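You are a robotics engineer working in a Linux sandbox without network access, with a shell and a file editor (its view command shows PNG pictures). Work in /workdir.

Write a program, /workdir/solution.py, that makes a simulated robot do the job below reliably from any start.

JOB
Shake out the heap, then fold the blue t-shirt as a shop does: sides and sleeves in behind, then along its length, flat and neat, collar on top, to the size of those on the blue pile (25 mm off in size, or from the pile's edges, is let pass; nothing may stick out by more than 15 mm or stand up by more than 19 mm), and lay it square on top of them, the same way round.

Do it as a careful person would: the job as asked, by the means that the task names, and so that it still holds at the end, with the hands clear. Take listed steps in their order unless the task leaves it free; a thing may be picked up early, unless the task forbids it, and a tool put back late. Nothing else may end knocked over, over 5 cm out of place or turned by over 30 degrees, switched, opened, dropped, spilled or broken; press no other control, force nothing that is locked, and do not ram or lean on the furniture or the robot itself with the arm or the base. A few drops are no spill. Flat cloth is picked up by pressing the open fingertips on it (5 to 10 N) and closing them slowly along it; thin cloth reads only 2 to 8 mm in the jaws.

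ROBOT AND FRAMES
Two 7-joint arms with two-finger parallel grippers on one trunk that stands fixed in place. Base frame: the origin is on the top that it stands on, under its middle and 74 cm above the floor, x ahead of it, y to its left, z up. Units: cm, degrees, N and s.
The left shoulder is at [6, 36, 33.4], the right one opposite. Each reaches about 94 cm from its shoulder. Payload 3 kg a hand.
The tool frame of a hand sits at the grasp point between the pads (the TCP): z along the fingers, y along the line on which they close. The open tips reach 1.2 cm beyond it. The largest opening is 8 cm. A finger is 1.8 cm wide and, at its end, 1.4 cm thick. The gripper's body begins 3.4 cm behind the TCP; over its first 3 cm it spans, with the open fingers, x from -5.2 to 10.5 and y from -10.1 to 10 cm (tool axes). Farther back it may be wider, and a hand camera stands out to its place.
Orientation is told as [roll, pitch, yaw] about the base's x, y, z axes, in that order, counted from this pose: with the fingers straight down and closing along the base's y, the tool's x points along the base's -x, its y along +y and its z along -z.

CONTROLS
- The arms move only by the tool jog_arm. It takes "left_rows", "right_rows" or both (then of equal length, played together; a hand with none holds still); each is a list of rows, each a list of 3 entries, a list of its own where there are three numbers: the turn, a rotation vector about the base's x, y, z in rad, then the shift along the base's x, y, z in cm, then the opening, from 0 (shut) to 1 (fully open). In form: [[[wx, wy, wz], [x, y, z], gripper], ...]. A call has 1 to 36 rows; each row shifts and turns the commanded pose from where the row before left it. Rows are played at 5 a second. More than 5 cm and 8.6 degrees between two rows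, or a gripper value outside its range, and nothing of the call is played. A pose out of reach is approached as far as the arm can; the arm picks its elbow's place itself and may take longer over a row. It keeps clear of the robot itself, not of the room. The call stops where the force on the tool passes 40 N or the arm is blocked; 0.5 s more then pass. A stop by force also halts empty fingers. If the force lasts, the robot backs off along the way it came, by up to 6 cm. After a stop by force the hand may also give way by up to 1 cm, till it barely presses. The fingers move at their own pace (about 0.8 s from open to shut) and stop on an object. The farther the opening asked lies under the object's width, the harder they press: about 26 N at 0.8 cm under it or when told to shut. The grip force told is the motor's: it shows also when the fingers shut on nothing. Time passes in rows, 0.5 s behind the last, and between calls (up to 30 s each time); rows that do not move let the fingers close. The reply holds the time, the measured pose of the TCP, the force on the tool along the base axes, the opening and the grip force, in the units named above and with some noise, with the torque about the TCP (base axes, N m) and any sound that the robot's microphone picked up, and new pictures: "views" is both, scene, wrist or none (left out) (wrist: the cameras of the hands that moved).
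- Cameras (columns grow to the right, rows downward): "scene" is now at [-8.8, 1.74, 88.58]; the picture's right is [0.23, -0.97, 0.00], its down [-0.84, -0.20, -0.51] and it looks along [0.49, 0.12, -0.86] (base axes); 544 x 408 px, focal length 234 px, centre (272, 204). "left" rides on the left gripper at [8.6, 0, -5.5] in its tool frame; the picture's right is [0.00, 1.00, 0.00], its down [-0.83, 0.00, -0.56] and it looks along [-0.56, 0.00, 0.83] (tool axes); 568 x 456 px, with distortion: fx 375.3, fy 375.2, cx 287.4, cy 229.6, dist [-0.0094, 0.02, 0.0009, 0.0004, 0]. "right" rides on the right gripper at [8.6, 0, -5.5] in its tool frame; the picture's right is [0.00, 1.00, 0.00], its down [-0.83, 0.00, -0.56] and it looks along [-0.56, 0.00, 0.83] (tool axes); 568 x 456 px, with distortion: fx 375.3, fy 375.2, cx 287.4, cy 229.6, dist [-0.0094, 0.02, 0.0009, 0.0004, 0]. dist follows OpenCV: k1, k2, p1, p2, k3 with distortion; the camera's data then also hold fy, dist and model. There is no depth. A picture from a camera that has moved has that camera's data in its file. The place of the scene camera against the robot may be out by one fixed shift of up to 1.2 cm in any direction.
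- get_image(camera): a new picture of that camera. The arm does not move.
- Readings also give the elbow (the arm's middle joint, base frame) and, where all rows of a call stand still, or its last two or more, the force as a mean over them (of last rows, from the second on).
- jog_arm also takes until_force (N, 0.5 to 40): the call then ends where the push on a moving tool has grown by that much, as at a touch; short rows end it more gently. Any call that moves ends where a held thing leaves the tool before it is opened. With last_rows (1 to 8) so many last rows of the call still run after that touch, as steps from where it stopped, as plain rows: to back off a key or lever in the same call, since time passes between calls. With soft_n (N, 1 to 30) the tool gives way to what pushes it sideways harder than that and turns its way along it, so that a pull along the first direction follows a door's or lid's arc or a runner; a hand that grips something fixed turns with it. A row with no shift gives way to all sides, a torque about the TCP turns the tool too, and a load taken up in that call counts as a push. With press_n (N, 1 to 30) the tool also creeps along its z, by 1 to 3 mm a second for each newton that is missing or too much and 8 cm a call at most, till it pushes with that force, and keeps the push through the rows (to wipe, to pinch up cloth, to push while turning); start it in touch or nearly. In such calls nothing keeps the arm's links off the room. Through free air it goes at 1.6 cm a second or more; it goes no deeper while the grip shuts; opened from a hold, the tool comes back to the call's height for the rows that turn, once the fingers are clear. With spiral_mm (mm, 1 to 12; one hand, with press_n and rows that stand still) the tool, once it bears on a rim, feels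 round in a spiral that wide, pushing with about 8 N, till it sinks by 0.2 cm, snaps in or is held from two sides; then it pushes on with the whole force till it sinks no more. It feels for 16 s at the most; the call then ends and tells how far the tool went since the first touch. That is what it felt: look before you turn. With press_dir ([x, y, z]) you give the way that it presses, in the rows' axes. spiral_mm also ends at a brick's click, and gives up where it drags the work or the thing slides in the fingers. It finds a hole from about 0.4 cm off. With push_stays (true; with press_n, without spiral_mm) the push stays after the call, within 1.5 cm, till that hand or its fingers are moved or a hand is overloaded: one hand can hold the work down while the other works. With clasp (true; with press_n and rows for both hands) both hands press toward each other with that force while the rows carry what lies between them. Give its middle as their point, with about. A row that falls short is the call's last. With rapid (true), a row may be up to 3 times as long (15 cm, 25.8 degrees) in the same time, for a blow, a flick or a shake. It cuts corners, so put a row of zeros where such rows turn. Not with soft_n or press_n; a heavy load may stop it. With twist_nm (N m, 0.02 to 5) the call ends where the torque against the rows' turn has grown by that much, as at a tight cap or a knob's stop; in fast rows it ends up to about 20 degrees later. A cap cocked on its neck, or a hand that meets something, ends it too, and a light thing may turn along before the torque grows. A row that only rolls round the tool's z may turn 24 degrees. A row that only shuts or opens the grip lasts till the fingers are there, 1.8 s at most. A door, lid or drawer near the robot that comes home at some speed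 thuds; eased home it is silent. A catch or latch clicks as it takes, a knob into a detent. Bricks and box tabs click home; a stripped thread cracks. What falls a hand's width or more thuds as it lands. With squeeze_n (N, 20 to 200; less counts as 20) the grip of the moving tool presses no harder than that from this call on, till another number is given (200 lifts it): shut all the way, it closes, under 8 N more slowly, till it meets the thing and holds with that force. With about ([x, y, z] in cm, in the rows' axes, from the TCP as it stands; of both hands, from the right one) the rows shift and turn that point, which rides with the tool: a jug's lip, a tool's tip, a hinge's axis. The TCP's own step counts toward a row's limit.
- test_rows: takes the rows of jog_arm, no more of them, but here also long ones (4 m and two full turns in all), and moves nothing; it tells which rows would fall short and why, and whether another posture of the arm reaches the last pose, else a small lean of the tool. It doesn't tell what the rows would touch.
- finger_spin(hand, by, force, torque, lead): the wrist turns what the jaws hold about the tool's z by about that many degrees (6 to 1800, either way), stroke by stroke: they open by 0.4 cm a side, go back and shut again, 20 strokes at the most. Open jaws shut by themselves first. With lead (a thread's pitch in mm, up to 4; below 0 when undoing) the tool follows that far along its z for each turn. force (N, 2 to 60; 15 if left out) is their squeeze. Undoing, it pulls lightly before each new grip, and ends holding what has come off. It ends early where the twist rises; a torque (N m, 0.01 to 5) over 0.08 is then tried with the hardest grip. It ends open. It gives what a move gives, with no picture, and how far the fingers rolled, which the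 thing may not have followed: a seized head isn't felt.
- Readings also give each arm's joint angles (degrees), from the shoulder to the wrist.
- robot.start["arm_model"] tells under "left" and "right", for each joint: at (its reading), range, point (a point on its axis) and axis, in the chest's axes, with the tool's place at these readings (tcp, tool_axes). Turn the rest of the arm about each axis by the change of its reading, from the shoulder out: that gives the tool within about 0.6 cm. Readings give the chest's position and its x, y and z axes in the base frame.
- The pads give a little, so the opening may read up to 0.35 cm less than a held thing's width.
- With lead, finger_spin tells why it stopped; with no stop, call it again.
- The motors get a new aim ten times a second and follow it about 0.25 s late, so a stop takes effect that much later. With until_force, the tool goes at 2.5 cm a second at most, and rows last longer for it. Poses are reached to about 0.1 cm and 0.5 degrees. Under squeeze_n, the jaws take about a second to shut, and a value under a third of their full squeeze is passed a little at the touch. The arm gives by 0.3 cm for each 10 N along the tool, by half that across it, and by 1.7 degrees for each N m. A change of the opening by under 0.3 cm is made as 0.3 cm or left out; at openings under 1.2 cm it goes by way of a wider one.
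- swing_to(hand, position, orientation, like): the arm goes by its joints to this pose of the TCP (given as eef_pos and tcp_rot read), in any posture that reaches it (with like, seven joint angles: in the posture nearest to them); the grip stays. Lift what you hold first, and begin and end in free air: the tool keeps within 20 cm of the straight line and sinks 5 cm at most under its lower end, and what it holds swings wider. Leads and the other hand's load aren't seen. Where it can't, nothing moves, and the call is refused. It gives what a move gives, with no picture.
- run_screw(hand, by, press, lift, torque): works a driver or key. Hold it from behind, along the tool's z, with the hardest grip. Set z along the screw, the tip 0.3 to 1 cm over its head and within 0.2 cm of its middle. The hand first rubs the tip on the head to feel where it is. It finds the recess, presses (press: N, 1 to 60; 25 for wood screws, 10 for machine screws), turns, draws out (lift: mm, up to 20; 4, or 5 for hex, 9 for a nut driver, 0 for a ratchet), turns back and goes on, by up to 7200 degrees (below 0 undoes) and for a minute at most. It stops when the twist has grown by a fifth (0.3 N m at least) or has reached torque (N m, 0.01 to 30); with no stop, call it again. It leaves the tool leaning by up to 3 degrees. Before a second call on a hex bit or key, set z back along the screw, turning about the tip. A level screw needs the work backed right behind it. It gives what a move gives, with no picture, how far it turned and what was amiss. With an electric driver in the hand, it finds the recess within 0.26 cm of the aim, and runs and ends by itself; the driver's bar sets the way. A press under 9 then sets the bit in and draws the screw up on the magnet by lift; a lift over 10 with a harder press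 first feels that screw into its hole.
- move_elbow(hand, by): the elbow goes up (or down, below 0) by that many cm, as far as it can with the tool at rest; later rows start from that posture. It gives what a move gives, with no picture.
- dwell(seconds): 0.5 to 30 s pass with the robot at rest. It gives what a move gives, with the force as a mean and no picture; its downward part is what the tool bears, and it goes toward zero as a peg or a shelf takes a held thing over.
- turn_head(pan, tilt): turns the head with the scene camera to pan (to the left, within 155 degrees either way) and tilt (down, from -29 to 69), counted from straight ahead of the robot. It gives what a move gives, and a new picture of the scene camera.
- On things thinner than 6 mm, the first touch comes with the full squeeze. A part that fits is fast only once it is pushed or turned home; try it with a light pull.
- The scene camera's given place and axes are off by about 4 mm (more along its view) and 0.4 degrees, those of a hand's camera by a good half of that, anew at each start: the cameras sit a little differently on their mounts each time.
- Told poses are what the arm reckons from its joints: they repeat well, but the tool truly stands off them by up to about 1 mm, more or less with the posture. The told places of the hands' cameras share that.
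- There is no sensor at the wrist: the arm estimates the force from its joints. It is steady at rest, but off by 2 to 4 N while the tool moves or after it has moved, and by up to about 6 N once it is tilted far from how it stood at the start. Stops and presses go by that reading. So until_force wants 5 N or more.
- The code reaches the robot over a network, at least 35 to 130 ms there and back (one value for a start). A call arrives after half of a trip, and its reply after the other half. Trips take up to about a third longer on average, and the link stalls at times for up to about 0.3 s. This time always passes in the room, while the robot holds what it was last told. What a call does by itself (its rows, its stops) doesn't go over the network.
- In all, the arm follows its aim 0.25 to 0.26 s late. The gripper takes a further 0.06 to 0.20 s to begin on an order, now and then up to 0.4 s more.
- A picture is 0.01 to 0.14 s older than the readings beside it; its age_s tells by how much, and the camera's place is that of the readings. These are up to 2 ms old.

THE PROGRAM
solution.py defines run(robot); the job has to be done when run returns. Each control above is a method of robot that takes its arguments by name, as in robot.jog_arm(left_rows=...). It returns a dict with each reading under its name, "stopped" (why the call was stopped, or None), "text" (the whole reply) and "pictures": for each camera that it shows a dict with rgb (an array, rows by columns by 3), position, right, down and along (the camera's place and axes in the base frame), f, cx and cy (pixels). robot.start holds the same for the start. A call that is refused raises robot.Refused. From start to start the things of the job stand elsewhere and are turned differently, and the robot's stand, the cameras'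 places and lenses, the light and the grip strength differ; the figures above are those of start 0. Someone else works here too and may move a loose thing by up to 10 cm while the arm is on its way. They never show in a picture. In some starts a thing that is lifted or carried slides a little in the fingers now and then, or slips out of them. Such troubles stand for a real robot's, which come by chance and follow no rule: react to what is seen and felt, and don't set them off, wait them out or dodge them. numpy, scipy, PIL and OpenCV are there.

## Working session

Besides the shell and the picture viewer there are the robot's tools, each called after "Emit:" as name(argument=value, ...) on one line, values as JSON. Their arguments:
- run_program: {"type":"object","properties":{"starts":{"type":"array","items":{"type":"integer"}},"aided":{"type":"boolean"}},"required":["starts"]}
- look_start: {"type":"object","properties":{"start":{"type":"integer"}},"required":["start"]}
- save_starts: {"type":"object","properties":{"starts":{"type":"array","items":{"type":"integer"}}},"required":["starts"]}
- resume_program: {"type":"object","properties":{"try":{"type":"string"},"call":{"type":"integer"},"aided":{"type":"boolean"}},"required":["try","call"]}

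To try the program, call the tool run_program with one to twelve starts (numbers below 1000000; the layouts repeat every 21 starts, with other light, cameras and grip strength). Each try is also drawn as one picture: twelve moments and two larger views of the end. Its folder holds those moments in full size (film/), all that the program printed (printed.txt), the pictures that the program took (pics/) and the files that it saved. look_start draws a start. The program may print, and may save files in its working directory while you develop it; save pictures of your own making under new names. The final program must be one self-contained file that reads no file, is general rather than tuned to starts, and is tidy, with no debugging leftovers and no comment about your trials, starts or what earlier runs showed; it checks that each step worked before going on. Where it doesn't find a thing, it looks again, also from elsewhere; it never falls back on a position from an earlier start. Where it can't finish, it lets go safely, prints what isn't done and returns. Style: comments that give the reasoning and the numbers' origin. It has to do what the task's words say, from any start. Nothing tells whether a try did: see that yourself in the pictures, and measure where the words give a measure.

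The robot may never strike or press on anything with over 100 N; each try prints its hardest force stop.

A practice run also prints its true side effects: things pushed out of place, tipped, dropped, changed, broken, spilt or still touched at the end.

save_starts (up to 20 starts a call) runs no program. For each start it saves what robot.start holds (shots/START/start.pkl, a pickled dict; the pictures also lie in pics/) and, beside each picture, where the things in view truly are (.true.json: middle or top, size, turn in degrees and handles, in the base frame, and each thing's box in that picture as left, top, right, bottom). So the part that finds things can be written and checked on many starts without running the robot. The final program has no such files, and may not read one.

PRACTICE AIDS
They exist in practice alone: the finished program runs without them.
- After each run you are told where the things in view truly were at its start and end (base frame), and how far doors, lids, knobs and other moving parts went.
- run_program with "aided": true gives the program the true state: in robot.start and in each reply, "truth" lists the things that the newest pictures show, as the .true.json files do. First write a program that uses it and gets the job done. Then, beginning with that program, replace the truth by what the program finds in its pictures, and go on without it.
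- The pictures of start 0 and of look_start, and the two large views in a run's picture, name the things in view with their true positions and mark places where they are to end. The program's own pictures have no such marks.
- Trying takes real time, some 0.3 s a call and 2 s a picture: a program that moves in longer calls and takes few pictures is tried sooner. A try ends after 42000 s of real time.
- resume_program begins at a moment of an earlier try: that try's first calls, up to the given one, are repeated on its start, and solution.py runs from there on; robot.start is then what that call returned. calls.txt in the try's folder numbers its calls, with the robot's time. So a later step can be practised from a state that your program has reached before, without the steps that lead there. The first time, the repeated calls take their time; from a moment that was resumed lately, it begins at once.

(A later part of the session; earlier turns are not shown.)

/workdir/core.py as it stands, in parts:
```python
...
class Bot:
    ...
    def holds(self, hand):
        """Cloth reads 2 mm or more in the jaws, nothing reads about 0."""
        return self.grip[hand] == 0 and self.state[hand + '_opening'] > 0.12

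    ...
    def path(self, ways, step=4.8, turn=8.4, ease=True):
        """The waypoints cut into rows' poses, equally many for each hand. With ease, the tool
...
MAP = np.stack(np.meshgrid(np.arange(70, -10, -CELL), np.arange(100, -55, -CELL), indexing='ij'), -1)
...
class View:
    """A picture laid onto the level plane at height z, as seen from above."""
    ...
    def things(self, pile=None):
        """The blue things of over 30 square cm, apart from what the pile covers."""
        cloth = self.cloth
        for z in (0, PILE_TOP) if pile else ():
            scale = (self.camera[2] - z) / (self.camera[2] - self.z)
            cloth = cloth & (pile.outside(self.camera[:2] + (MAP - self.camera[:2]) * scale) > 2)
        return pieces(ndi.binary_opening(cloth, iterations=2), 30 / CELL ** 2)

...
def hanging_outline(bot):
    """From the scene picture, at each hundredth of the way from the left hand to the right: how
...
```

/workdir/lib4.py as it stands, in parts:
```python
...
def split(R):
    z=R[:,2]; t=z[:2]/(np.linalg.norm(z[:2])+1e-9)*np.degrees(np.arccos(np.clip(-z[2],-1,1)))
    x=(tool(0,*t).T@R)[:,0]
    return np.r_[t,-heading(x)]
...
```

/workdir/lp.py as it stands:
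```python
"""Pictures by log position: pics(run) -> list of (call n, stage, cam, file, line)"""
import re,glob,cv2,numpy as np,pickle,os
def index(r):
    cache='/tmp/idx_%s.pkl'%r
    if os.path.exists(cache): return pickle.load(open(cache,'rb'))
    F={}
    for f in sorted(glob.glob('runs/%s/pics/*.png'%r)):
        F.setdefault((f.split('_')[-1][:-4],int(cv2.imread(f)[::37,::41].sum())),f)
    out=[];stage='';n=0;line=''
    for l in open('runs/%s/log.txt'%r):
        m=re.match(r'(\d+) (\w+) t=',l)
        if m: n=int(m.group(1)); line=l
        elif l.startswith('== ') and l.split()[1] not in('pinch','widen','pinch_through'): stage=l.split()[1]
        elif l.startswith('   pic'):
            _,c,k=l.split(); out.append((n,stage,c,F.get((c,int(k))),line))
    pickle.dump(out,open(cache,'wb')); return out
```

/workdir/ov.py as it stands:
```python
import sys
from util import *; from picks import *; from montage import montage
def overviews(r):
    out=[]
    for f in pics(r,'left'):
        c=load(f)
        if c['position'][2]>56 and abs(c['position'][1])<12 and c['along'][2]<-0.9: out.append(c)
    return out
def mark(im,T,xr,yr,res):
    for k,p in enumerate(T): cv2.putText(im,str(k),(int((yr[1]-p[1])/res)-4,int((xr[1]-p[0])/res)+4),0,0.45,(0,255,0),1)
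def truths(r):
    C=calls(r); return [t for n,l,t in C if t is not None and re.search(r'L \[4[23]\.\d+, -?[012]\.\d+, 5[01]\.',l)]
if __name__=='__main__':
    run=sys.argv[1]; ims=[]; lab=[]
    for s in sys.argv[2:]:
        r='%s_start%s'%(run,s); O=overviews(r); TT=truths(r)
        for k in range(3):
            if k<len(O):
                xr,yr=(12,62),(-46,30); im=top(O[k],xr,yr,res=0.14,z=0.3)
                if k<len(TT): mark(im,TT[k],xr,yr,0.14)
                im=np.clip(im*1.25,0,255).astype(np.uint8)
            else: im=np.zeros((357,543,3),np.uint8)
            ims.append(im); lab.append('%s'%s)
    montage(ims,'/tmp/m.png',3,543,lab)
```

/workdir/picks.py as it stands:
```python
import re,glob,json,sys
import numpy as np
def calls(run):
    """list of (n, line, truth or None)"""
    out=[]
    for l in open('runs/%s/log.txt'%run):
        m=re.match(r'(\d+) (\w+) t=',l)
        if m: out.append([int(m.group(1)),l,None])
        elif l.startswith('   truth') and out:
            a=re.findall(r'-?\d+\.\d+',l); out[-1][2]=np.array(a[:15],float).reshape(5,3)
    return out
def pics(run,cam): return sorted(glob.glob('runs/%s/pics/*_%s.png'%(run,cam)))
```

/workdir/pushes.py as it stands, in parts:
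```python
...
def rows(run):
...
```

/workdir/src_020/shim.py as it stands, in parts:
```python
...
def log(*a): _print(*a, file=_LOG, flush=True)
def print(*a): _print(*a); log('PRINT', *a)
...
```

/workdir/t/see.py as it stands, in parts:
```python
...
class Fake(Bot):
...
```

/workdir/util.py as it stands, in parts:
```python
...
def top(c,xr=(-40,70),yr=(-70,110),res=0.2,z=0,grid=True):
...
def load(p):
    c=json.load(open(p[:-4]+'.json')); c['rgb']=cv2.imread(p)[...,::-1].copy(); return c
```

```bash
cd /workdir; cat t/dry.py; cat mock.py | head -120; cat src/pushtest.py
```

```text
import sys,time,pickle,copy; sys.path.insert(0,'/workdir')
import numpy as np, core, cv2
from core import *
from mock import Mock
np.set_printoptions(precision=1,suppress=True,linewidth=200)
Rect.__repr__=lambda s:'Rect(%.1f %.1f a=%.1f %.1fx%.1f)'%(*s.centre,s.angle,s.length,s.width)
W={'shirt':None,'ink':None,'pile':None,'hangs':[]}
def disc(c,r): return np.linalg.norm(MAP-c,axis=2)<r
def box(r): return r.outside(MAP)<0
def spike(a,b,w=8):
    a,b=np.array(a,float),np.array(b,float); r=Rect(a,heading(b-a)); q=r.local(MAP); L=np.linalg.norm(b-a)
    return (q[...,0]>0)&(np.abs(q[...,1])<w*(1-q[...,0]/L))
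def fake(picture,points):
    p=W['pile']; cloth=box(p); ink=box(Rect(p.at(8,0),p.angle,13,15))
    if W['shirt'] is not None: cloth=cloth|W['shirt']
    if W['ink'] is not None: ink=ink|W['ink']
    return cloth,ink
core.cloth_and_ink=fake
def before(name,f):
    g=getattr(core,name)
    def w(bot,*a,**k):
        if not QUIET: print('==',name,a if name in('push','take_lowest','change_corner') else '')
        m.stage=name; f(bot,*a,**k); return g(bot,*a,**k)
    setattr(core,name,w)
def after(name,f):
    g=getattr(core,name)
    def w(bot,*a,**k):
        r=g(bot,*a,**k); f(bot,*a,**k); return r
    setattr(core,name,w)
def S(shirt,ink=None): W['shirt'],W['ink']=shirt,ink
before('pick_up',lambda b:S(disc((43,10),9)|spike((43,10),TIP)))
before('take_lowest',lambda b,h:S(spike((46,-25),(47,3)) if h=='right' else spike((46,10),(48,-20))))
before('change_corner',lambda b,h,t,d:S(disc((40,0),12)|spike((40,0),(17,10) if h=='right' and t>0 else (24,-9) if h=='right' else (31,13))))
before('hold_up',lambda b:W.update(now=W['hangs'].pop(0)))
before('lay_face_up',lambda b:0)
before("fold_sides",lambda b:S(box(Rect((42,-6),90,58,30)),box(Rect((30,-10),90,2.5,14))))
before('see_strip',lambda b:S(box(Rect((40,-8),90,68,27)),box(Rect((40,-16),90,13,15))))
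before('fold_length',lambda b,t:0)
before('see_packet',lambda b,t:S(box(Rect((40,-25.3),90,33.5,27))))
before('draw_onto_pile',lambda b,p:0)
before('check_stack',lambda b,p:S(None))
before('clear_pile',lambda b:0)
before('slide_pile',lambda b,p:0)
def pushed(b,f):
    p=b.pile; W['pile']=p.moved(p.centre+RNG.normal(0,NOISE,2),p.angle+RNG.normal(0,3*NOISE)); print('   push',f,'->',W['pile'])
after('slide_pile',pushed)
H={'diagonal':(78,[2,8,16,40,43,42,41,37,31,22],0),'mirrored':(78,[2,8,16,40,43,42,41,37,31,22][::-1],0),'sleeves':(68,[6,40,55,54,53,52,51,50,49,50],.04),'sleeves-':(68,[6,40,55,54,53,52,51,50,49,50],0),'side':(58,[40,41,43,46,47,49,52,67,64,54],.04),'side-':(58,[40,41,43,46,47,49,52,67,64,54],0),'other':(45,[60]*10,0),'short':(68,[26]*10,0),'tangled':(68,[20]*10,0),'left':(58,[54,64,67,52,49,47,46,43,41,40],0)}
_widen=core.widen
core.widen=lambda b,span,**k:_widen(b,min(span,H[W['now']][0]) if span>70 else span,**k)
def outline(bot):
    s,d,i=H[W['now']]; return np.interp(np.arange(101),np.arange(5,100,10),d),i
core.hanging_outline=outline
class M(Mock):
    def jog_arm(s,**k):
        import io,contextlib
        f=io.StringIO()
        with contextlib.redirect_stdout(f): r=Mock.jog_arm(s,**k)
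        for l in f.getvalue().splitlines(): print(s.stage if QUIET else '',l)
        return r
def go(home,hangs,shot=0,tip=(29,17),quiet=True,noise=0,seed=0):
    global m,QUIET,TIP,NOISE,RNG
    QUIET,TIP,NOISE,RNG=quiet,tip,noise,np.random.default_rng(seed)
    W.update(pile=Rect(*home,35.2,27.5),hangs=list(hangs),shirt=None,ink=None)
    m=M(pickle.load(open('/workdir/shots/%d/start.pkl'%shot,'rb')),quiet); m.stage='start'
    t=time.process_time(); core.run(m); print('  home',home,'end',W['pile'],'t=%.0f cpu=%.0f'%(m.t,time.process_time()-t))
if __name__=='__main__':
    go(((35.1,51.9),1.7),['diagonal','side'],quiet=False)
"""Kinematic dry run: checks a program's moves for reach, elbow place and row limits."""
import numpy as np, pickle, copy
from kin import *
class Refused(Exception): pass
def segdist(a,b,c,d):
    t=np.linspace(0,1,9)[:,None]; return np.linalg.norm((a+(b-a)*t)[:,None]-(c+(d-c)*t)[None],axis=2).min()
class Mock:
    Refused=Refused
    def __init__(s,st=None,quiet=False):
        s.start=st or pickle.load(open('/workdir/shots/0/start.pkl','rb')); s.t=0; s.quiet=quiet
        s.q={h:np.array(s.start[h+'_joint angles'],float) for h in ARM}
        s.g={h:s.start[h+'_opening']/8 for h in ARM}
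    def state(s):
        r=dict(s.start); r['time']=s.t; r['stopped']=None; r['text']=''
        for h,a in ARM.items():
            p,R,P,_=a.fk(s.q[h]); r[h+'_eef_pos']=np.round(p,1).tolist(); r[h+'_tcp_rot']=np.round(to_rpy(R),1).tolist(); r[h+'_opening']=max(0.4,s.g[h]*8); r[h+'_joint angles']=s.q[h].tolist(); r[h+'_elbow']=P[3].tolist()
        return r
    def gap(s):
        S={}
        for h,a in ARM.items():
            p,R,P,_=a.fk(s.q[h]); z=R[:,2]; y=R[:,1]; x=R[:,0]
            S[h]=[(P[3],P[4],6),(P[4],P[6],6.5),(P[6],p-z*10,5),(p-z*7-y*7.5,p-z*7+y*7.5,3.2),(p-z*7,p-z*6+x*8.6,2.5),(p-z*3,p,1.5),(P[1],P[3],7),(P[0]*[1,1,0],P[0],8.5)]
        return min((segdist(a,b,c,d)-r-t,i,j) for i,(a,b,r) in enumerate(S['left']) for j,(c,d,t) in enumerate(S['right']))
    def jog_arm(s,left_rows=None,right_rows=None,rapid=False,**k):
        R_={h:r for h,r in(('left',left_rows),('right',right_rows)) if r is not None}
        cur={h:ARM[h].fk(s.q[h])[:2] for h in R_}; worst={h:0 for h in R_}; E={h:[] for h in R_}; Q={h:[] for h in R_}; gap=(99,0,0)
        n=len(left_rows or right_rows); assert 1<=n<=36 and all(len(r)==n for r in R_.values())
        for i in range(n):
            for h,rows in R_.items():
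                w,d,g=rows[i]; p,R=cur[h]
                assert np.linalg.norm(d)<=5*(3 if rapid else 1) and np.degrees(np.linalg.norm(w))<=8.6*(3 if rapid else 1) and 0<=g<=1
                p=p+d; R=Rot.from_rotvec(w).as_matrix()@R; s.g[h]=g; cur[h]=(p,R)
                s.q[h],e,er,P=ARM[h].ik(s.q[h],p,R); worst[h]=max(worst[h],e,er/3); E[h]+=[P[3],P[4]]; Q[h].append(s.q[h])
            gap=min(gap,s.gap())
        for h in R_:
            e=np.array(E[h]); q=np.array(Q[h])
            flags=('SHORT %.1f '%worst[h] if worst[h]>0.3 else '')+('WALL ' if e[:,0].min()<-12 or e[::2,1].min()<-40.5 or e[:,1].min()<-46 else '')+('GAP %.1f %d %d '%gap if gap[0]<3 else '')+('Q6 ' if q[:,5].min()<-10 else '')
            if flags or not s.quiet: print('   t=%.0f'%s.t,h,np.round(cur[h][0]),'q',np.round(s.q[h]).astype(int),'min x %.0f min y %.0f q4 %.0f'%(e[:,0].min(),e[:,1].min(),q[:,3].max()),flags)
        s.t+=0.2*n+0.6
        return s.state()
    def swing_to(s,hand,position,orientation,like=None):
        if not s.quiet: print('   swing',hand,np.round(np.array(like)).astype(int))
        s.q[hand]=ARM[hand].ik(like,np.array(position),rpy(*orientation))[0]; s.t+=1.5; return s.state()
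    def move_elbow(s,hand,by): s.t+=1; return s.state()
    def test_rows(s,**k): return {'text':''}
    def get_image(s,camera): return s.state()
    def turn_head(s,**k): s.t+=1.3; return s.state()
    def dwell(s,seconds): s.t+=seconds; return s.state()

def run(robot):
    global BEARING, FILM
    FILM = False
    bot = Bot(robot)
    try:
        bot.call('turn_head', pan=0, tilt=55)
        bot.pile = find_pile(bot)
        pick_up(bot); set_aside(bot)
        survey(bot, 1.0)
        for BEARING in (330, 270):
            print('BEARING', BEARING)
            fetch_pile(bot, Rect((41.3, -19.7), 92, 31.3, 26.8))
            print('FETCHED')
            steer(bot, bot.home, -12, PILE_TOP)
    except Failed as why: print('FAILED', why); withdraw(bot)
    except _Cap: pass
```

```bash
cd /workdir; ./mk src/shim.py; grep -c "   pic" runs/01[789]_start0/log.txt; ls runs/*/holds.pkl | wc -l; cat > t/allholds.py <<'EOF'
import sys,re,glob,os,pickle; sys.path.insert(0,'/workdir'); sys.path.insert(0,'/workdir/t'); os.chdir('/workdir')
import numpy as np
from util import load
from lp import index
from see import Fake,hanging_outline,Failed
out=[]
for d in sorted(glob.glob('runs/0[12]*')):
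    r=d[5:]
    if r<'017': continue
    L=open(d+'/log.txt').read()
    H=[]
    if os.path.exists(d+'/holds.pkl'): H=pickle.load(open(d+'/holds.pkl','rb'))
    elif '   pic' in L:
        I={x[0]:x[3] for x in index(r) if x[2]=='scene'}
        for l in L.split('\n'):
            m=re.match(r'(\d+) (\w+) t=([\d.]+) real=(\d+) L (\[.*?\]) .* R (\[.*?\]) ',l)
            if m: last=(int(m[1]),eval(m[5]),eval(m[6]))
            if l.startswith('   truth'): T=np.array(re.findall(r'-?\d+\.\d+',l)[:15],float).reshape(5,3)
            if l.startswith('--> hold_up') and I.get(last[0]): H.append(dict(n=last[0],L=last[1],R=last[2],T=T,line=l,f=I[last[0]]))
    for h in H:
        b=Fake({'pictures':{'scene':load(h['f'])},'left_eef_pos':h['L'],'right_eef_pos':h['R']})
        try: h['depth'],h['ink']=hanging_outline(b)
        except Failed: continue
        h['run']=r; out.append(h)
pickle.dump(out,open('/tmp/holds.pkl','wb')); print(len(out))
EOF
python3 t/allholds.py; python3 - <<'EOF'
import pickle,numpy as np
H=pickle.load(open('/tmp/holds.pkl','rb')); rows=[]
for h in H:
    dl=np.linalg.norm(h['T'][:4]-h['L'],axis=1); dr=np.linalg.norm(h['T'][:4]-h['R'],axis=1)
    lab=(str(dl.argmin()) if dl.min()<6.5 else 'x')+(str(dr.argmin()) if dr.min()<6.5 else 'x')
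    rows.append((lab,h['run'],h['n'],h['L'][1]-h['R'][1],h['ink'],h['depth'][5::10].astype(int),h['line'].split()[2][:11]))
seen={}
for r in sorted(rows,key=lambda r:r[:2]):
    seen[r[0]]=seen.get(r[0],0)+1
    if r[0] in('02','03') and seen[r[0]]%5 and r[1] not in('020_start9',): continue
    print(r[0],r[1].replace('_start','/'),r[2],'%.0f %.3f'%r[3:5],*r[5],r[6])
print(seen)
EOF
```

```text
runs/017_start0/log.txt:0
runs/018_start0/log.txt:76
runs/019_start0/log.txt:57
12
238
01 017/8 101 43 0.000 1 16 51 51 57 62 65 69 67 59 ('side',
01 017/9 198 44 0.015 2 3 8 13 19 25 31 36 29 47 ('other',
02 017/10 19 66 0.000 7 15 34 47 46 45 45 42 36 33 ('diagonal'
02 017/3 19 66 0.000 5 15 24 49 48 47 47 45 40 35 ('diagonal'
02 017/4 91 55 0.060 14 17 25 31 36 33 26 17 10 1 ('other',
02 017/6 69 66 0.000 3 15 46 45 45 43 41 36 29 19 ('sleeves',
02 017/8 93 66 0.021 4 12 21 30 31 34 30 26 18 10 ('diagonal'
02 018/10 16 74 0.000 2 10 19 45 43 41 39 37 30 23 ('diagonal'
02 018/5 16 73 0.000 1 8 17 42 41 41 40 38 33 32 ('diagonal'
02 018/9 24 74 0.000 2 9 18 44 43 42 40 36 30 18 ('diagonal'
02 020/15 16 73 0.000 2 7 15 41 42 41 40 38 33 31 ('diagonal'
02 020/3 16 74 0.000 4 11 20 45 46 45 45 43 36 35 ('diagonal'
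02 020/9 24 74 0.000 3 8 16 40 39 39 36 34 28 13 ('diagonal'
02 020/9 123 74 0.000 4 12 29 39 38 36 32 25 13 3 ('mirrored'
03 017/2 27 55 0.038 36 37 40 41 45 47 58 63 50 52 ('side',
03 017/6 37 52 0.041 2 3 31 36 39 42 62 64 48 45 ('other',
03 018/0 24 55 0.025 7 41 42 43 43 42 45 65 47 48 ('side,
03 018/3 24 55 0.032 40 41 44 44 47 50 53 65 54 55 ('side,
03 018/8 24 55 0.027 41 41 42 42 45 47 48 66 51 52 ('side,
03 020/14 24 55 0.027 36 39 42 43 45 47 49 66 50 51 ('side,
03 020/20 24 55 0.026 42 43 45 48 50 52 56 58 59 55 ('side,
03 020/9 32 48 0.036 0 35 37 39 40 41 42 44 64 47 ('side,
0x 017/11 114 55 0.000 2 8 12 15 18 21 24 28 30 40 ('other',
0x 017/11 157 55 0.010 23 39 39 38 36 35 34 33 39 43 ('other',
0x 017/3 99 55 0.000 18 20 19 18 21 33 41 39 34 28 ('other',
0x 017/4 63 66 0.003 5 27 27 26 26 26 25 24 18 8 ('sleeve
0x 017/8 63 66 0.007 12 28 39 38 35 32 29 25 26 12 ('sleeve
0x 017/9 189 66 0.007 4 18 29 35 31 30 29 27 21 18 ('diagonal'
0x 018/8 85 70 0.000 1 3 6 12 17 23 28 36 39 32 ('diagonal'
0x 020/9 75 61 0.015 29 37 35 29 26 22 19 15 15 10 ('mirrored'
0x 020/9 84 61 0.020 43 43 42 41 40 39 37 43 52 54 ('other',
10 017/10 126 46 0.000 1 1 3 7 11 16 23 31 50 53 ('other',
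10 017/7 150 51 0.041 0 52 54 56 57 58 59 62 63 61 ('other',
12 017/0 130 55 0.000 43 45 45 46 49 50 53 66 57 56 ('side',
12 017/11 135 54 0.000 3 9 18 36 42 42 43 42 41 31 ('other',
12 017/6 57 55 0.000 44 42 42 44 46 48 53 58 56 55 ('side',
12 017/6 192 54 0.000 2 31 32 40 44 47 63 62 49 49 ('other',
12 017/7 61 54 0.000 36 38 40 41 44 46 63 49 49 49 ('side',
12 018/1 55 54 0.000 0 39 39 41 44 46 48 62 48 50 ('side,
12 020/9 107 55 0.000 21 24 27 40 52 50 50 49 46 40 ('other',
13 017/0 91 66 0.000 8 19 39 39 38 38 36 27 19 3 ('sleeve
13 017/6 49 66 0.035 6 16 26 47 46 45 44 43 35 31 ('diagonal'
13 017/6 166 66 0.077 5 32 26 34 34 29 24 18 12 10 ('sleeve
13 017/6 184 66 0.000 5 16 25 48 45 45 42 39 28 18 ('diagonal'
13 017/7 53 66 0.030 7 15 23 45 45 43 40 36 26 18 ('diagonal'
13 017/7 118 66 0.061 8 20 49 48 46 44 41 33 29 3 ('other',
13 017/7 130 66 0.032 9 23 34 41 42 47 42 36 25 8 ('other',
13 017/7 142 66 0.037 9 22 31 38 39 42 38 33 24 9 ('diagonal'
13 018/1 47 74 0.004 3 11 20 43 43 41 39 34 19 4 ('diagonal'
13 020/18 88 74 0.000 3 11 18 37 36 34 30 23 13 2 ('mirrored'
1x 017/0 79 55 0.000 6 17 26 32 35 32 29 26 19 17 ('other',
1x 017/0 100 55 0.000 2 6 8 10 12 15 19 22 29 31 ('other',
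1x 017/0 110 55 0.000 9 27 40 40 40 40 39 36 34 41 ('other',
1x 017/0 122 66 0.040 6 16 25 33 42 44 41 34 27 15 ('diagonal'
1x 017/10 118 66 0.000 2 10 17 24 37 36 32 23 9 6 ('diagonal'
1x 017/11 126 66 0.000 12 14 15 16 19 32 33 29 23 14 ('diagonal'
1x 017/11 169 66 0.000 10 32 43 42 40 37 34 30 29 13 ('other',
1x 017/9 169 66 0.000 5 16 27 36 40 37 32 26 15 14 ('sleeve
1x 017/9 177 55 0.000 1 4 8 12 16 19 24 28 42 41 ('other',
1x 020/18 55 74 0.000 3 18 28 36 32 38 34 30 24 14 ('diagonal'
1x 020/18 96 63 0.000 0 5 6 9 13 18 23 32 38 36 ('diagonal'
1x 020/9 52 74 0.003 3 16 25 29 28 41 37 30 18 8 ('diagonal'
1x 020/9 67 74 0.000 4 15 25 36 32 28 30 25 19 20 ('diagonal'
1x 020/9 99 65 0.032 5 16 15 16 18 33 34 30 23 14 ('diagonal'
20 017/0 163 55 0.000 7 12 22 30 28 25 21 18 14 7 ('other',
20 017/10 75 66 0.053 16 27 32 37 41 44 34 22 12 2 ('sleeve
20 017/4 129 66 0.031 10 22 29 34 40 31 31 29 18 8 ('sleeve
20 017/5 72 55 0.000 20 21 21 20 19 19 17 14 10 6 ('other',
20 017/5 82 54 0.038 20 25 29 30 32 29 23 20 16 9 ('other',
20 017/5 94 66 0.050 21 26 30 32 33 29 30 23 13 3 ('sleeve
20 017/6 95 66 0.004 10 26 32 37 42 45 46 49 21 12 ('other',
20 017/6 107 66 0.038 7 24 34 40 45 47 48 36 22 4 ('sleeve
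20 017/6 230 66 0.000 10 11 13 18 25 31 36 29 21 11 ('diagonal'
20 017/6 257 66 0.000 14 14 16 20 27 33 37 29 21 11 ('diagonal'
20 017/6 284 66 0.000 19 20 21 21 27 33 33 25 16 7 ('diagonal'
20 017/7 98 66 0.000 10 24 29 35 39 40 29 16 11 6 ('sleeve
20 017/7 163 66 0.048 13 27 32 37 39 42 25 19 12 5 ('sleeve
20 017/9 221 66 0.031 24 30 38 42 45 46 47 24 15 5 ('sleeve
20 020/18 70 74 0.004 8 27 33 40 42 42 44 32 15 6 ('mirrored'
21 017/1 124 54 0.040 24 31 48 50 48 57 62 59 42 20 ('side',
21 017/9 37 52 0.045 49 48 46 56 65 59 45 39 17 0 ('sleeve
21 017/9 122 54 0.041 20 50 50 55 64 59 49 47 34 34 ('sleeve
21 017/9 209 54 0.002 5 10 13 16 18 22 29 36 41 43 ('other',
23 017/10 86 55 0.000 13 28 53 54 52 52 52 52 53 54 ('sleeve
23 017/4 138 54 0.000 7 31 57 56 54 53 52 49 48 54 ('sleeve
23 017/6 115 55 0.000 10 15 49 53 54 54 55 54 52 52 ('other',
23 017/6 127 66 0.000 5 51 51 51 51 51 52 52 44 9 ('sleeves',
23 017/7 106 55 0.000 10 30 53 53 53 53 53 53 51 50 ('other',
23 017/9 45 54 0.003 16 32 47 48 48 49 50 51 51 50 ('other',
23 017/9 57 66 0.000 3 8 50 50 50 51 50 50 50 9 ('sleeves',
23 017/9 231 66 0.000 9 47 47 49 49 49 49 50 8 4 ('sleeves',
23 018/1 39 69 0.000 4 46 44 46 45 47 46 47 10 5 ('sleeves',
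23 020/18 78 70 0.000 1 4 46 46 46 46 46 46 47 5 ('sleeves',
2x 017/0 63 66 0.000 13 13 20 23 22 16 21 25 16 7 ('diagonal'
2x 017/0 71 31 0.000 42 45 46 49 49 50 51 52 54 56 ('side',
2x 017/10 96 66 0.016 7 12 13 24 32 34 23 27 17 13 ('diagonal'
2x 017/4 147 55 0.000 6 12 12 22 33 32 24 22 22 24 ('other',
2x 017/5 62 55 0.000 17 17 17 18 24 27 24 19 13 8 ('other',
2x 017/5 103 54 0.000 7 12 15 16 18 19 25 30 32 29 ('other',
2x 018/8 125 73 0.048 4 17 26 34 36 39 39 42 18 10 ('diagonal'
30 017/1 25 55 0.000 39 45 51 55 58 58 49 49 45 36 ('sleeve
30 017/10 136 55 0.000 4 9 13 16 17 20 24 26 29 35 ('other',
31 017/1 116 66 0.000 11 30 38 44 48 51 53 54 32 21 ('sleeves',
31 017/10 148 66 0.000 21 29 37 41 44 45 45 24 15 4 ('sleeve
31 017/11 62 66 0.000 6 27 35 41 46 49 53 54 28 18 ('other',
31 017/11 74 66 0.000 6 27 34 40 43 46 48 49 21 8 ('other',
31 017/11 86 66 0.000 6 24 33 40 44 47 49 50 20 7 ('sleeve
31 017/2 92 55 0.000 10 21 32 40 34 34 38 40 40 15 ('other',
31 017/2 102 55 0.000 11 21 32 43 38 36 40 43 46 25 ('other',
31 017/8 111 66 0.000 7 29 34 39 45 49 50 52 25 16 ('other',
31 017/8 123 66 0.000 8 24 31 38 40 44 45 46 46 7 ('other',
31 017/9 29 66 0.000 13 29 38 42 44 46 48 40 18 7 ('sleeves',
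31 017/9 90 46 0.000 2 24 30 36 40 43 44 46 47 53 ('other',
31 017/9 102 66 0.000 5 25 33 39 42 45 47 51 22 12 ('other',
31 017/9 114 66 0.000 6 29 37 40 43 44 45 45 18 6 ('sleeves',
31 018/9 131 74 0.000 8 25 32 39 42 44 44 41 20 12 ('mirrored'
32 017/1 17 55 0.041 8 21 40 55 55 54 54 54 54 54 ('sleeve
32 017/1 34 55 0.015 4 10 37 48 50 52 52 53 53 52 ('other',
32 017/10 156 55 0.000 8 12 39 52 52 52 51 47 47 49 ('other',
32 017/11 96 66 0.011 3 11 50 49 50 50 51 51 52 9 ('sleeves',
32 017/6 19 66 0.042 3 9 50 51 51 50 50 49 48 4 ('sleeves',
32 017/9 17 55 0.038 9 15 37 53 54 54 54 54 55 54 ('other',
32 017/9 82 66 0.041 11 19 22 31 31 26 20 14 9 8 ('sleeve
32 018/1 16 69 0.038 4 8 47 51 51 50 49 49 48 3 ('sleeves',
32 018/6 16 71 0.037 3 8 49 49 49 50 48 48 50 5 ('sleeves',
32 018/8 69 55 0.027 5 24 46 52 52 52 53 55 54 52 ('other',
32 018/9 16 64 0.039 5 15 51 50 50 50 48 48 48 4 ('sleeves',
32 020/18 16 68 0.032 3 9 46 51 48 48 48 47 47 3 ('sleeves',
32 020/6 16 64 0.035 11 34 52 51 49 49 48 49 49 5 ('sleeves',
32 020/9 16 69 0.039 3 7 48 48 48 48 48 47 48 4 ('sleeves',
32 020/9 115 70 0.000 5 8 50 49 49 49 49 49 16 5 ('sleeves',
3x 017/2 51 55 0.000 5 27 32 39 44 48 51 54 57 32 ('other',
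3x 017/2 61 55 0.000 3 20 27 33 36 40 43 44 46 25 ('other',
3x 017/8 163 55 0.000 10 27 33 33 26 26 25 24 23 25 ('other',
3x 018/8 61 63 0.000 12 37 45 51 54 42 32 28 19 6 ('mirrored'
x0 017/10 53 66 0.000 23 25 32 38 35 31 35 34 24 11 ('other',
x0 017/10 63 55 0.011 24 25 29 35 40 39 36 37 38 21 ('other',
x0 017/3 73 66 0.000 15 29 27 26 30 35 40 45 27 6 ('diagonal'
x0 017/9 149 66 0.000 20 22 27 31 35 31 32 33 21 9 ('diagonal'
x1 017/2 81 55 0.000 10 21 27 34 41 45 31 35 30 10 ('other',
x1 017/2 127 66 0.000 1 30 30 37 29 29 32 35 29 12 ('other',
x1 017/5 125 66 0.000 12 25 34 40 43 45 34 27 17 6 ('sleeve
x1 017/8 135 66 0.000 14 22 28 33 36 38 40 34 14 3 ('sleeve
x2 017/5 133 55 0.038 19 27 44 54 55 55 56 56 54 2 ('other',
x2 017/8 143 55 0.016 13 33 56 56 56 56 55 54 52 53 ('sleeve
x2 018/3 94 61 0.000 19 47 46 45 42 48 52 49 44 36 ('sleeves',
x2 018/3 102 74 0.000 6 15 21 27 45 43 42 38 29 11 ('diagonal'
x3 018/3 77 62 0.015 13 46 45 45 42 37 31 33 35 22 ('other',
x3 018/3 86 74 0.002 5 13 19 22 21 25 27 21 15 8 ('other',
x3 018/3 110 60 0.017 27 55 54 51 52 58 56 52 44 33 ('sleeves',
x3 018/3 118 73 0.021 10 26 36 36 43 42 38 34 29 16 ('diagonal'
xx 017/10 105 49 0.000 6 7 4 30 35 39 42 44 45 45 ('other',
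xx 017/2 71 55 0.000 18 20 26 30 35 36 29 23 18 10 ('other',
xx 017/2 114 66 0.000 21 31 31 37 29 31 34 36 26 11 ('other',
xx 017/3 61 54 0.007 28 27 31 30 28 31 34 36 38 21 ('other',
xx 017/4 157 55 0.006 17 24 31 39 43 37 28 25 23 25 ('other',
xx 017/5 113 54 0.000 16 30 39 44 48 52 43 36 30 9 ('other',
xx 017/8 151 55 0.000 9 11 19 28 37 45 45 31 28 23 ('other',
xx 017/9 157 42 0.000 3 6 23 46 49 51 52 55 56 57 ('other',
xx 018/10 37 55 0.051 20 29 38 39 40 41 46 52 55 55 ('side,
xx 018/3 37 66 0.045 20 34 42 40 42 43 55 59 50 39 ('other',
xx 018/3 45 74 0.013 8 24 33 35 43 42 37 33 29 15 ('diagonal'
xx 018/3 60 74 0.011 6 15 25 34 32 33 32 28 23 17 ('diagonal'
xx 018/3 68 61 0.000 16 41 37 34 29 24 18 19 21 16 ('other',
xx 018/8 37 64 0.042 18 31 39 38 37 38 50 58 48 38 ('other',
xx 018/8 45 70 0.035 2 18 29 27 35 46 39 35 28 17 ('diagonal'
xx 018/8 53 40 0.000 0 12 28 38 48 57 62 67 69 65 ('other',
{'01': 2, '02': 53, '03': 38, '0x': 9, '10': 2, '12': 7, '13': 10, '1x': 14, '20': 15, '21': 4, '23': 10, '2x': 7, '30': 2, '31': 14, '32': 15, '3x': 4, 'x0': 4, 'x1': 4, 'x2': 4, 'x3': 4, 'xx': 16}
```

```bash
cd /workdir; cat > t/held.py <<'EOF'
import sys,os; sys.path.insert(0,'/workdir'); sys.path.insert(0,'/workdir/t'); os.chdir('/workdir')
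from see import *
from lp import index
from util import top
import cv2
ims=[]
for s in (0,11,14,15,19,3,6,12,17,20):
    I=index('020_start%d'%s)
    x=[x for x in I if x[2]=='scene' and x[1]=='fold_line' and x[3]][-1]
    st=[x for x in I if x[1]=='see_strip' and x[2]=='left'][0]
    for f in (x[3],st[3]):
        v=View(load(f),1.0); P=MAP[max(v.things(),key=lambda t:t[(np.abs(MAP-[40,-5])<10).all(-1)].sum())]
        P=P[P[:,1]<33]
        near=[P[np.abs(P[:,1]-y)<.6,0].min(initial=99) for y in range(26,-38,-4)]
        print(s,x[0] if f==x[3] else '  ',np.array(near))
    ims.append(np.clip(1.4*top(load(x[3]),(15,62),(-42,34),.2,1),0,255).astype(np.uint8))
cv2.imwrite('/tmp/m.png',np.vstack([np.hstack(ims[i:i+4]+[ims[0]*0]*(4-len(ims[i:i+4]))) for i in range(0,10,4)]))
EOF
python3 t/held.py 2>&1 | tr -s ' ' | awk '{printf "%s",$0; if ($0 ~ /\]/) print ""}'
```

```text
0 35 [29.8 29.8 29.5 29.8 29.8 29.8 29.5 29. 29.2 29. 29. 29. 29. 29. 29. 29.2]
0 [28.5 28. 28. 28. 28. 27.8 27.5 27.2 27.2 27.2 27.2 27.2 27.2 27.2 27.5 28. ]
11 35 [42.2 30.2 30.2 30.2 30.2 29.8 29.8 29.2 28.8 28.2 28.2 28.2 28.2 28. 28.2 28.2]
11 [41.5 29.2 29.2 29.2 29.2 29. 28.8 28.5 28. 27.5 27.2 27.2 27.2 27.2 27.2 27.8]
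14 35 [28.8 29. 29.8 28.8 28.8 28.5 28.2 28.2 28. 27.8 27.8 27.8 28.5 29.2 29.2 31.2]
14 [44. 28.8 29.5 29. 28.5 28.5 28. 28. 27.8 27.5 27.5 27.8 28. 28.8 29. 30.5]
15 35 [27. 26.8 27. 27.8 29. 29.8 29.2 29. 28.5 28.5 28.5 28.5 28.5 29. 29.2 30. ]
15 [26.8 26.5 26.8 27.2 27.8 28. 27.8 27.2 27.2 27.5 27.8 28. 27.8 28. 28.5 29.2]
19 35 [32.2 28.5 28.5 29. 29. 29. 29. 29. 29. 29. 29.2 29.2 29.2 29.8 30.2 31. ]
19 [42. 28. 27.8 27.8 27.8 27.5 27.5 27.5 27.8 27.8 28. 28.2 28.2 28.5 29. 29.5]
3 35 [27.5 25.2 25.2 25.2 25.5 25.5 26. 27. 26.8 26.2 26.2 26.2 26.2 26.2 26.8 26.8]
3 [27.5 25.2 25.2 25. 25. 25.2 26. 27. 26.8 26.2 26.2 26.2 26.5 26.5 26.8 27. ]
6 47 [29.5 26.2 26.8 27.8 29. 28.5 28.5 28. 28. 27.8 27.8 27.8 27.8 28.2 28.2 28.5]
6 [29. 26.2 26.8 27.5 28. 28. 27.8 27.8 27.8 27.5 27.5 27.5 27.8 28. 28.2 28.5]
12 35 [28. 26. 24.8 24.8 25.8 27.2 27.8 28. 27.5 27.2 27.8 27.8 28. 28.5 29. 30. ]
12 [29.2 27.2 25.5 25.2 26. 27.2 27.2 27.5 27.2 27.5 27.5 27.5 28. 28.2 28.5 29.2]
17 34 [43.2 26.8 26.8 26.8 26.8 26.8 27.2 27.8 28.5 28.2 28.2 28.2 28.8 27.8 27.8 29.5]
17 [39.8 25.8 25.5 25.2 25.2 25.5 26. 26.8 26.8 27. 26.8 26.8 26.8 26.2 26.2 28. ]
20 34 [29.8 23.2 23.2 24. 24.5 25.8 26.2 27.5 27.5 27.5 27. 26.8 26.8 26.8 27.2 28.8]
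20 [31.2 23.8 23.8 24.5 25.2 25.8 26.8 27.2 27.8 27.8 26.8 27. 27. 27.2 27.2 27.8]
```

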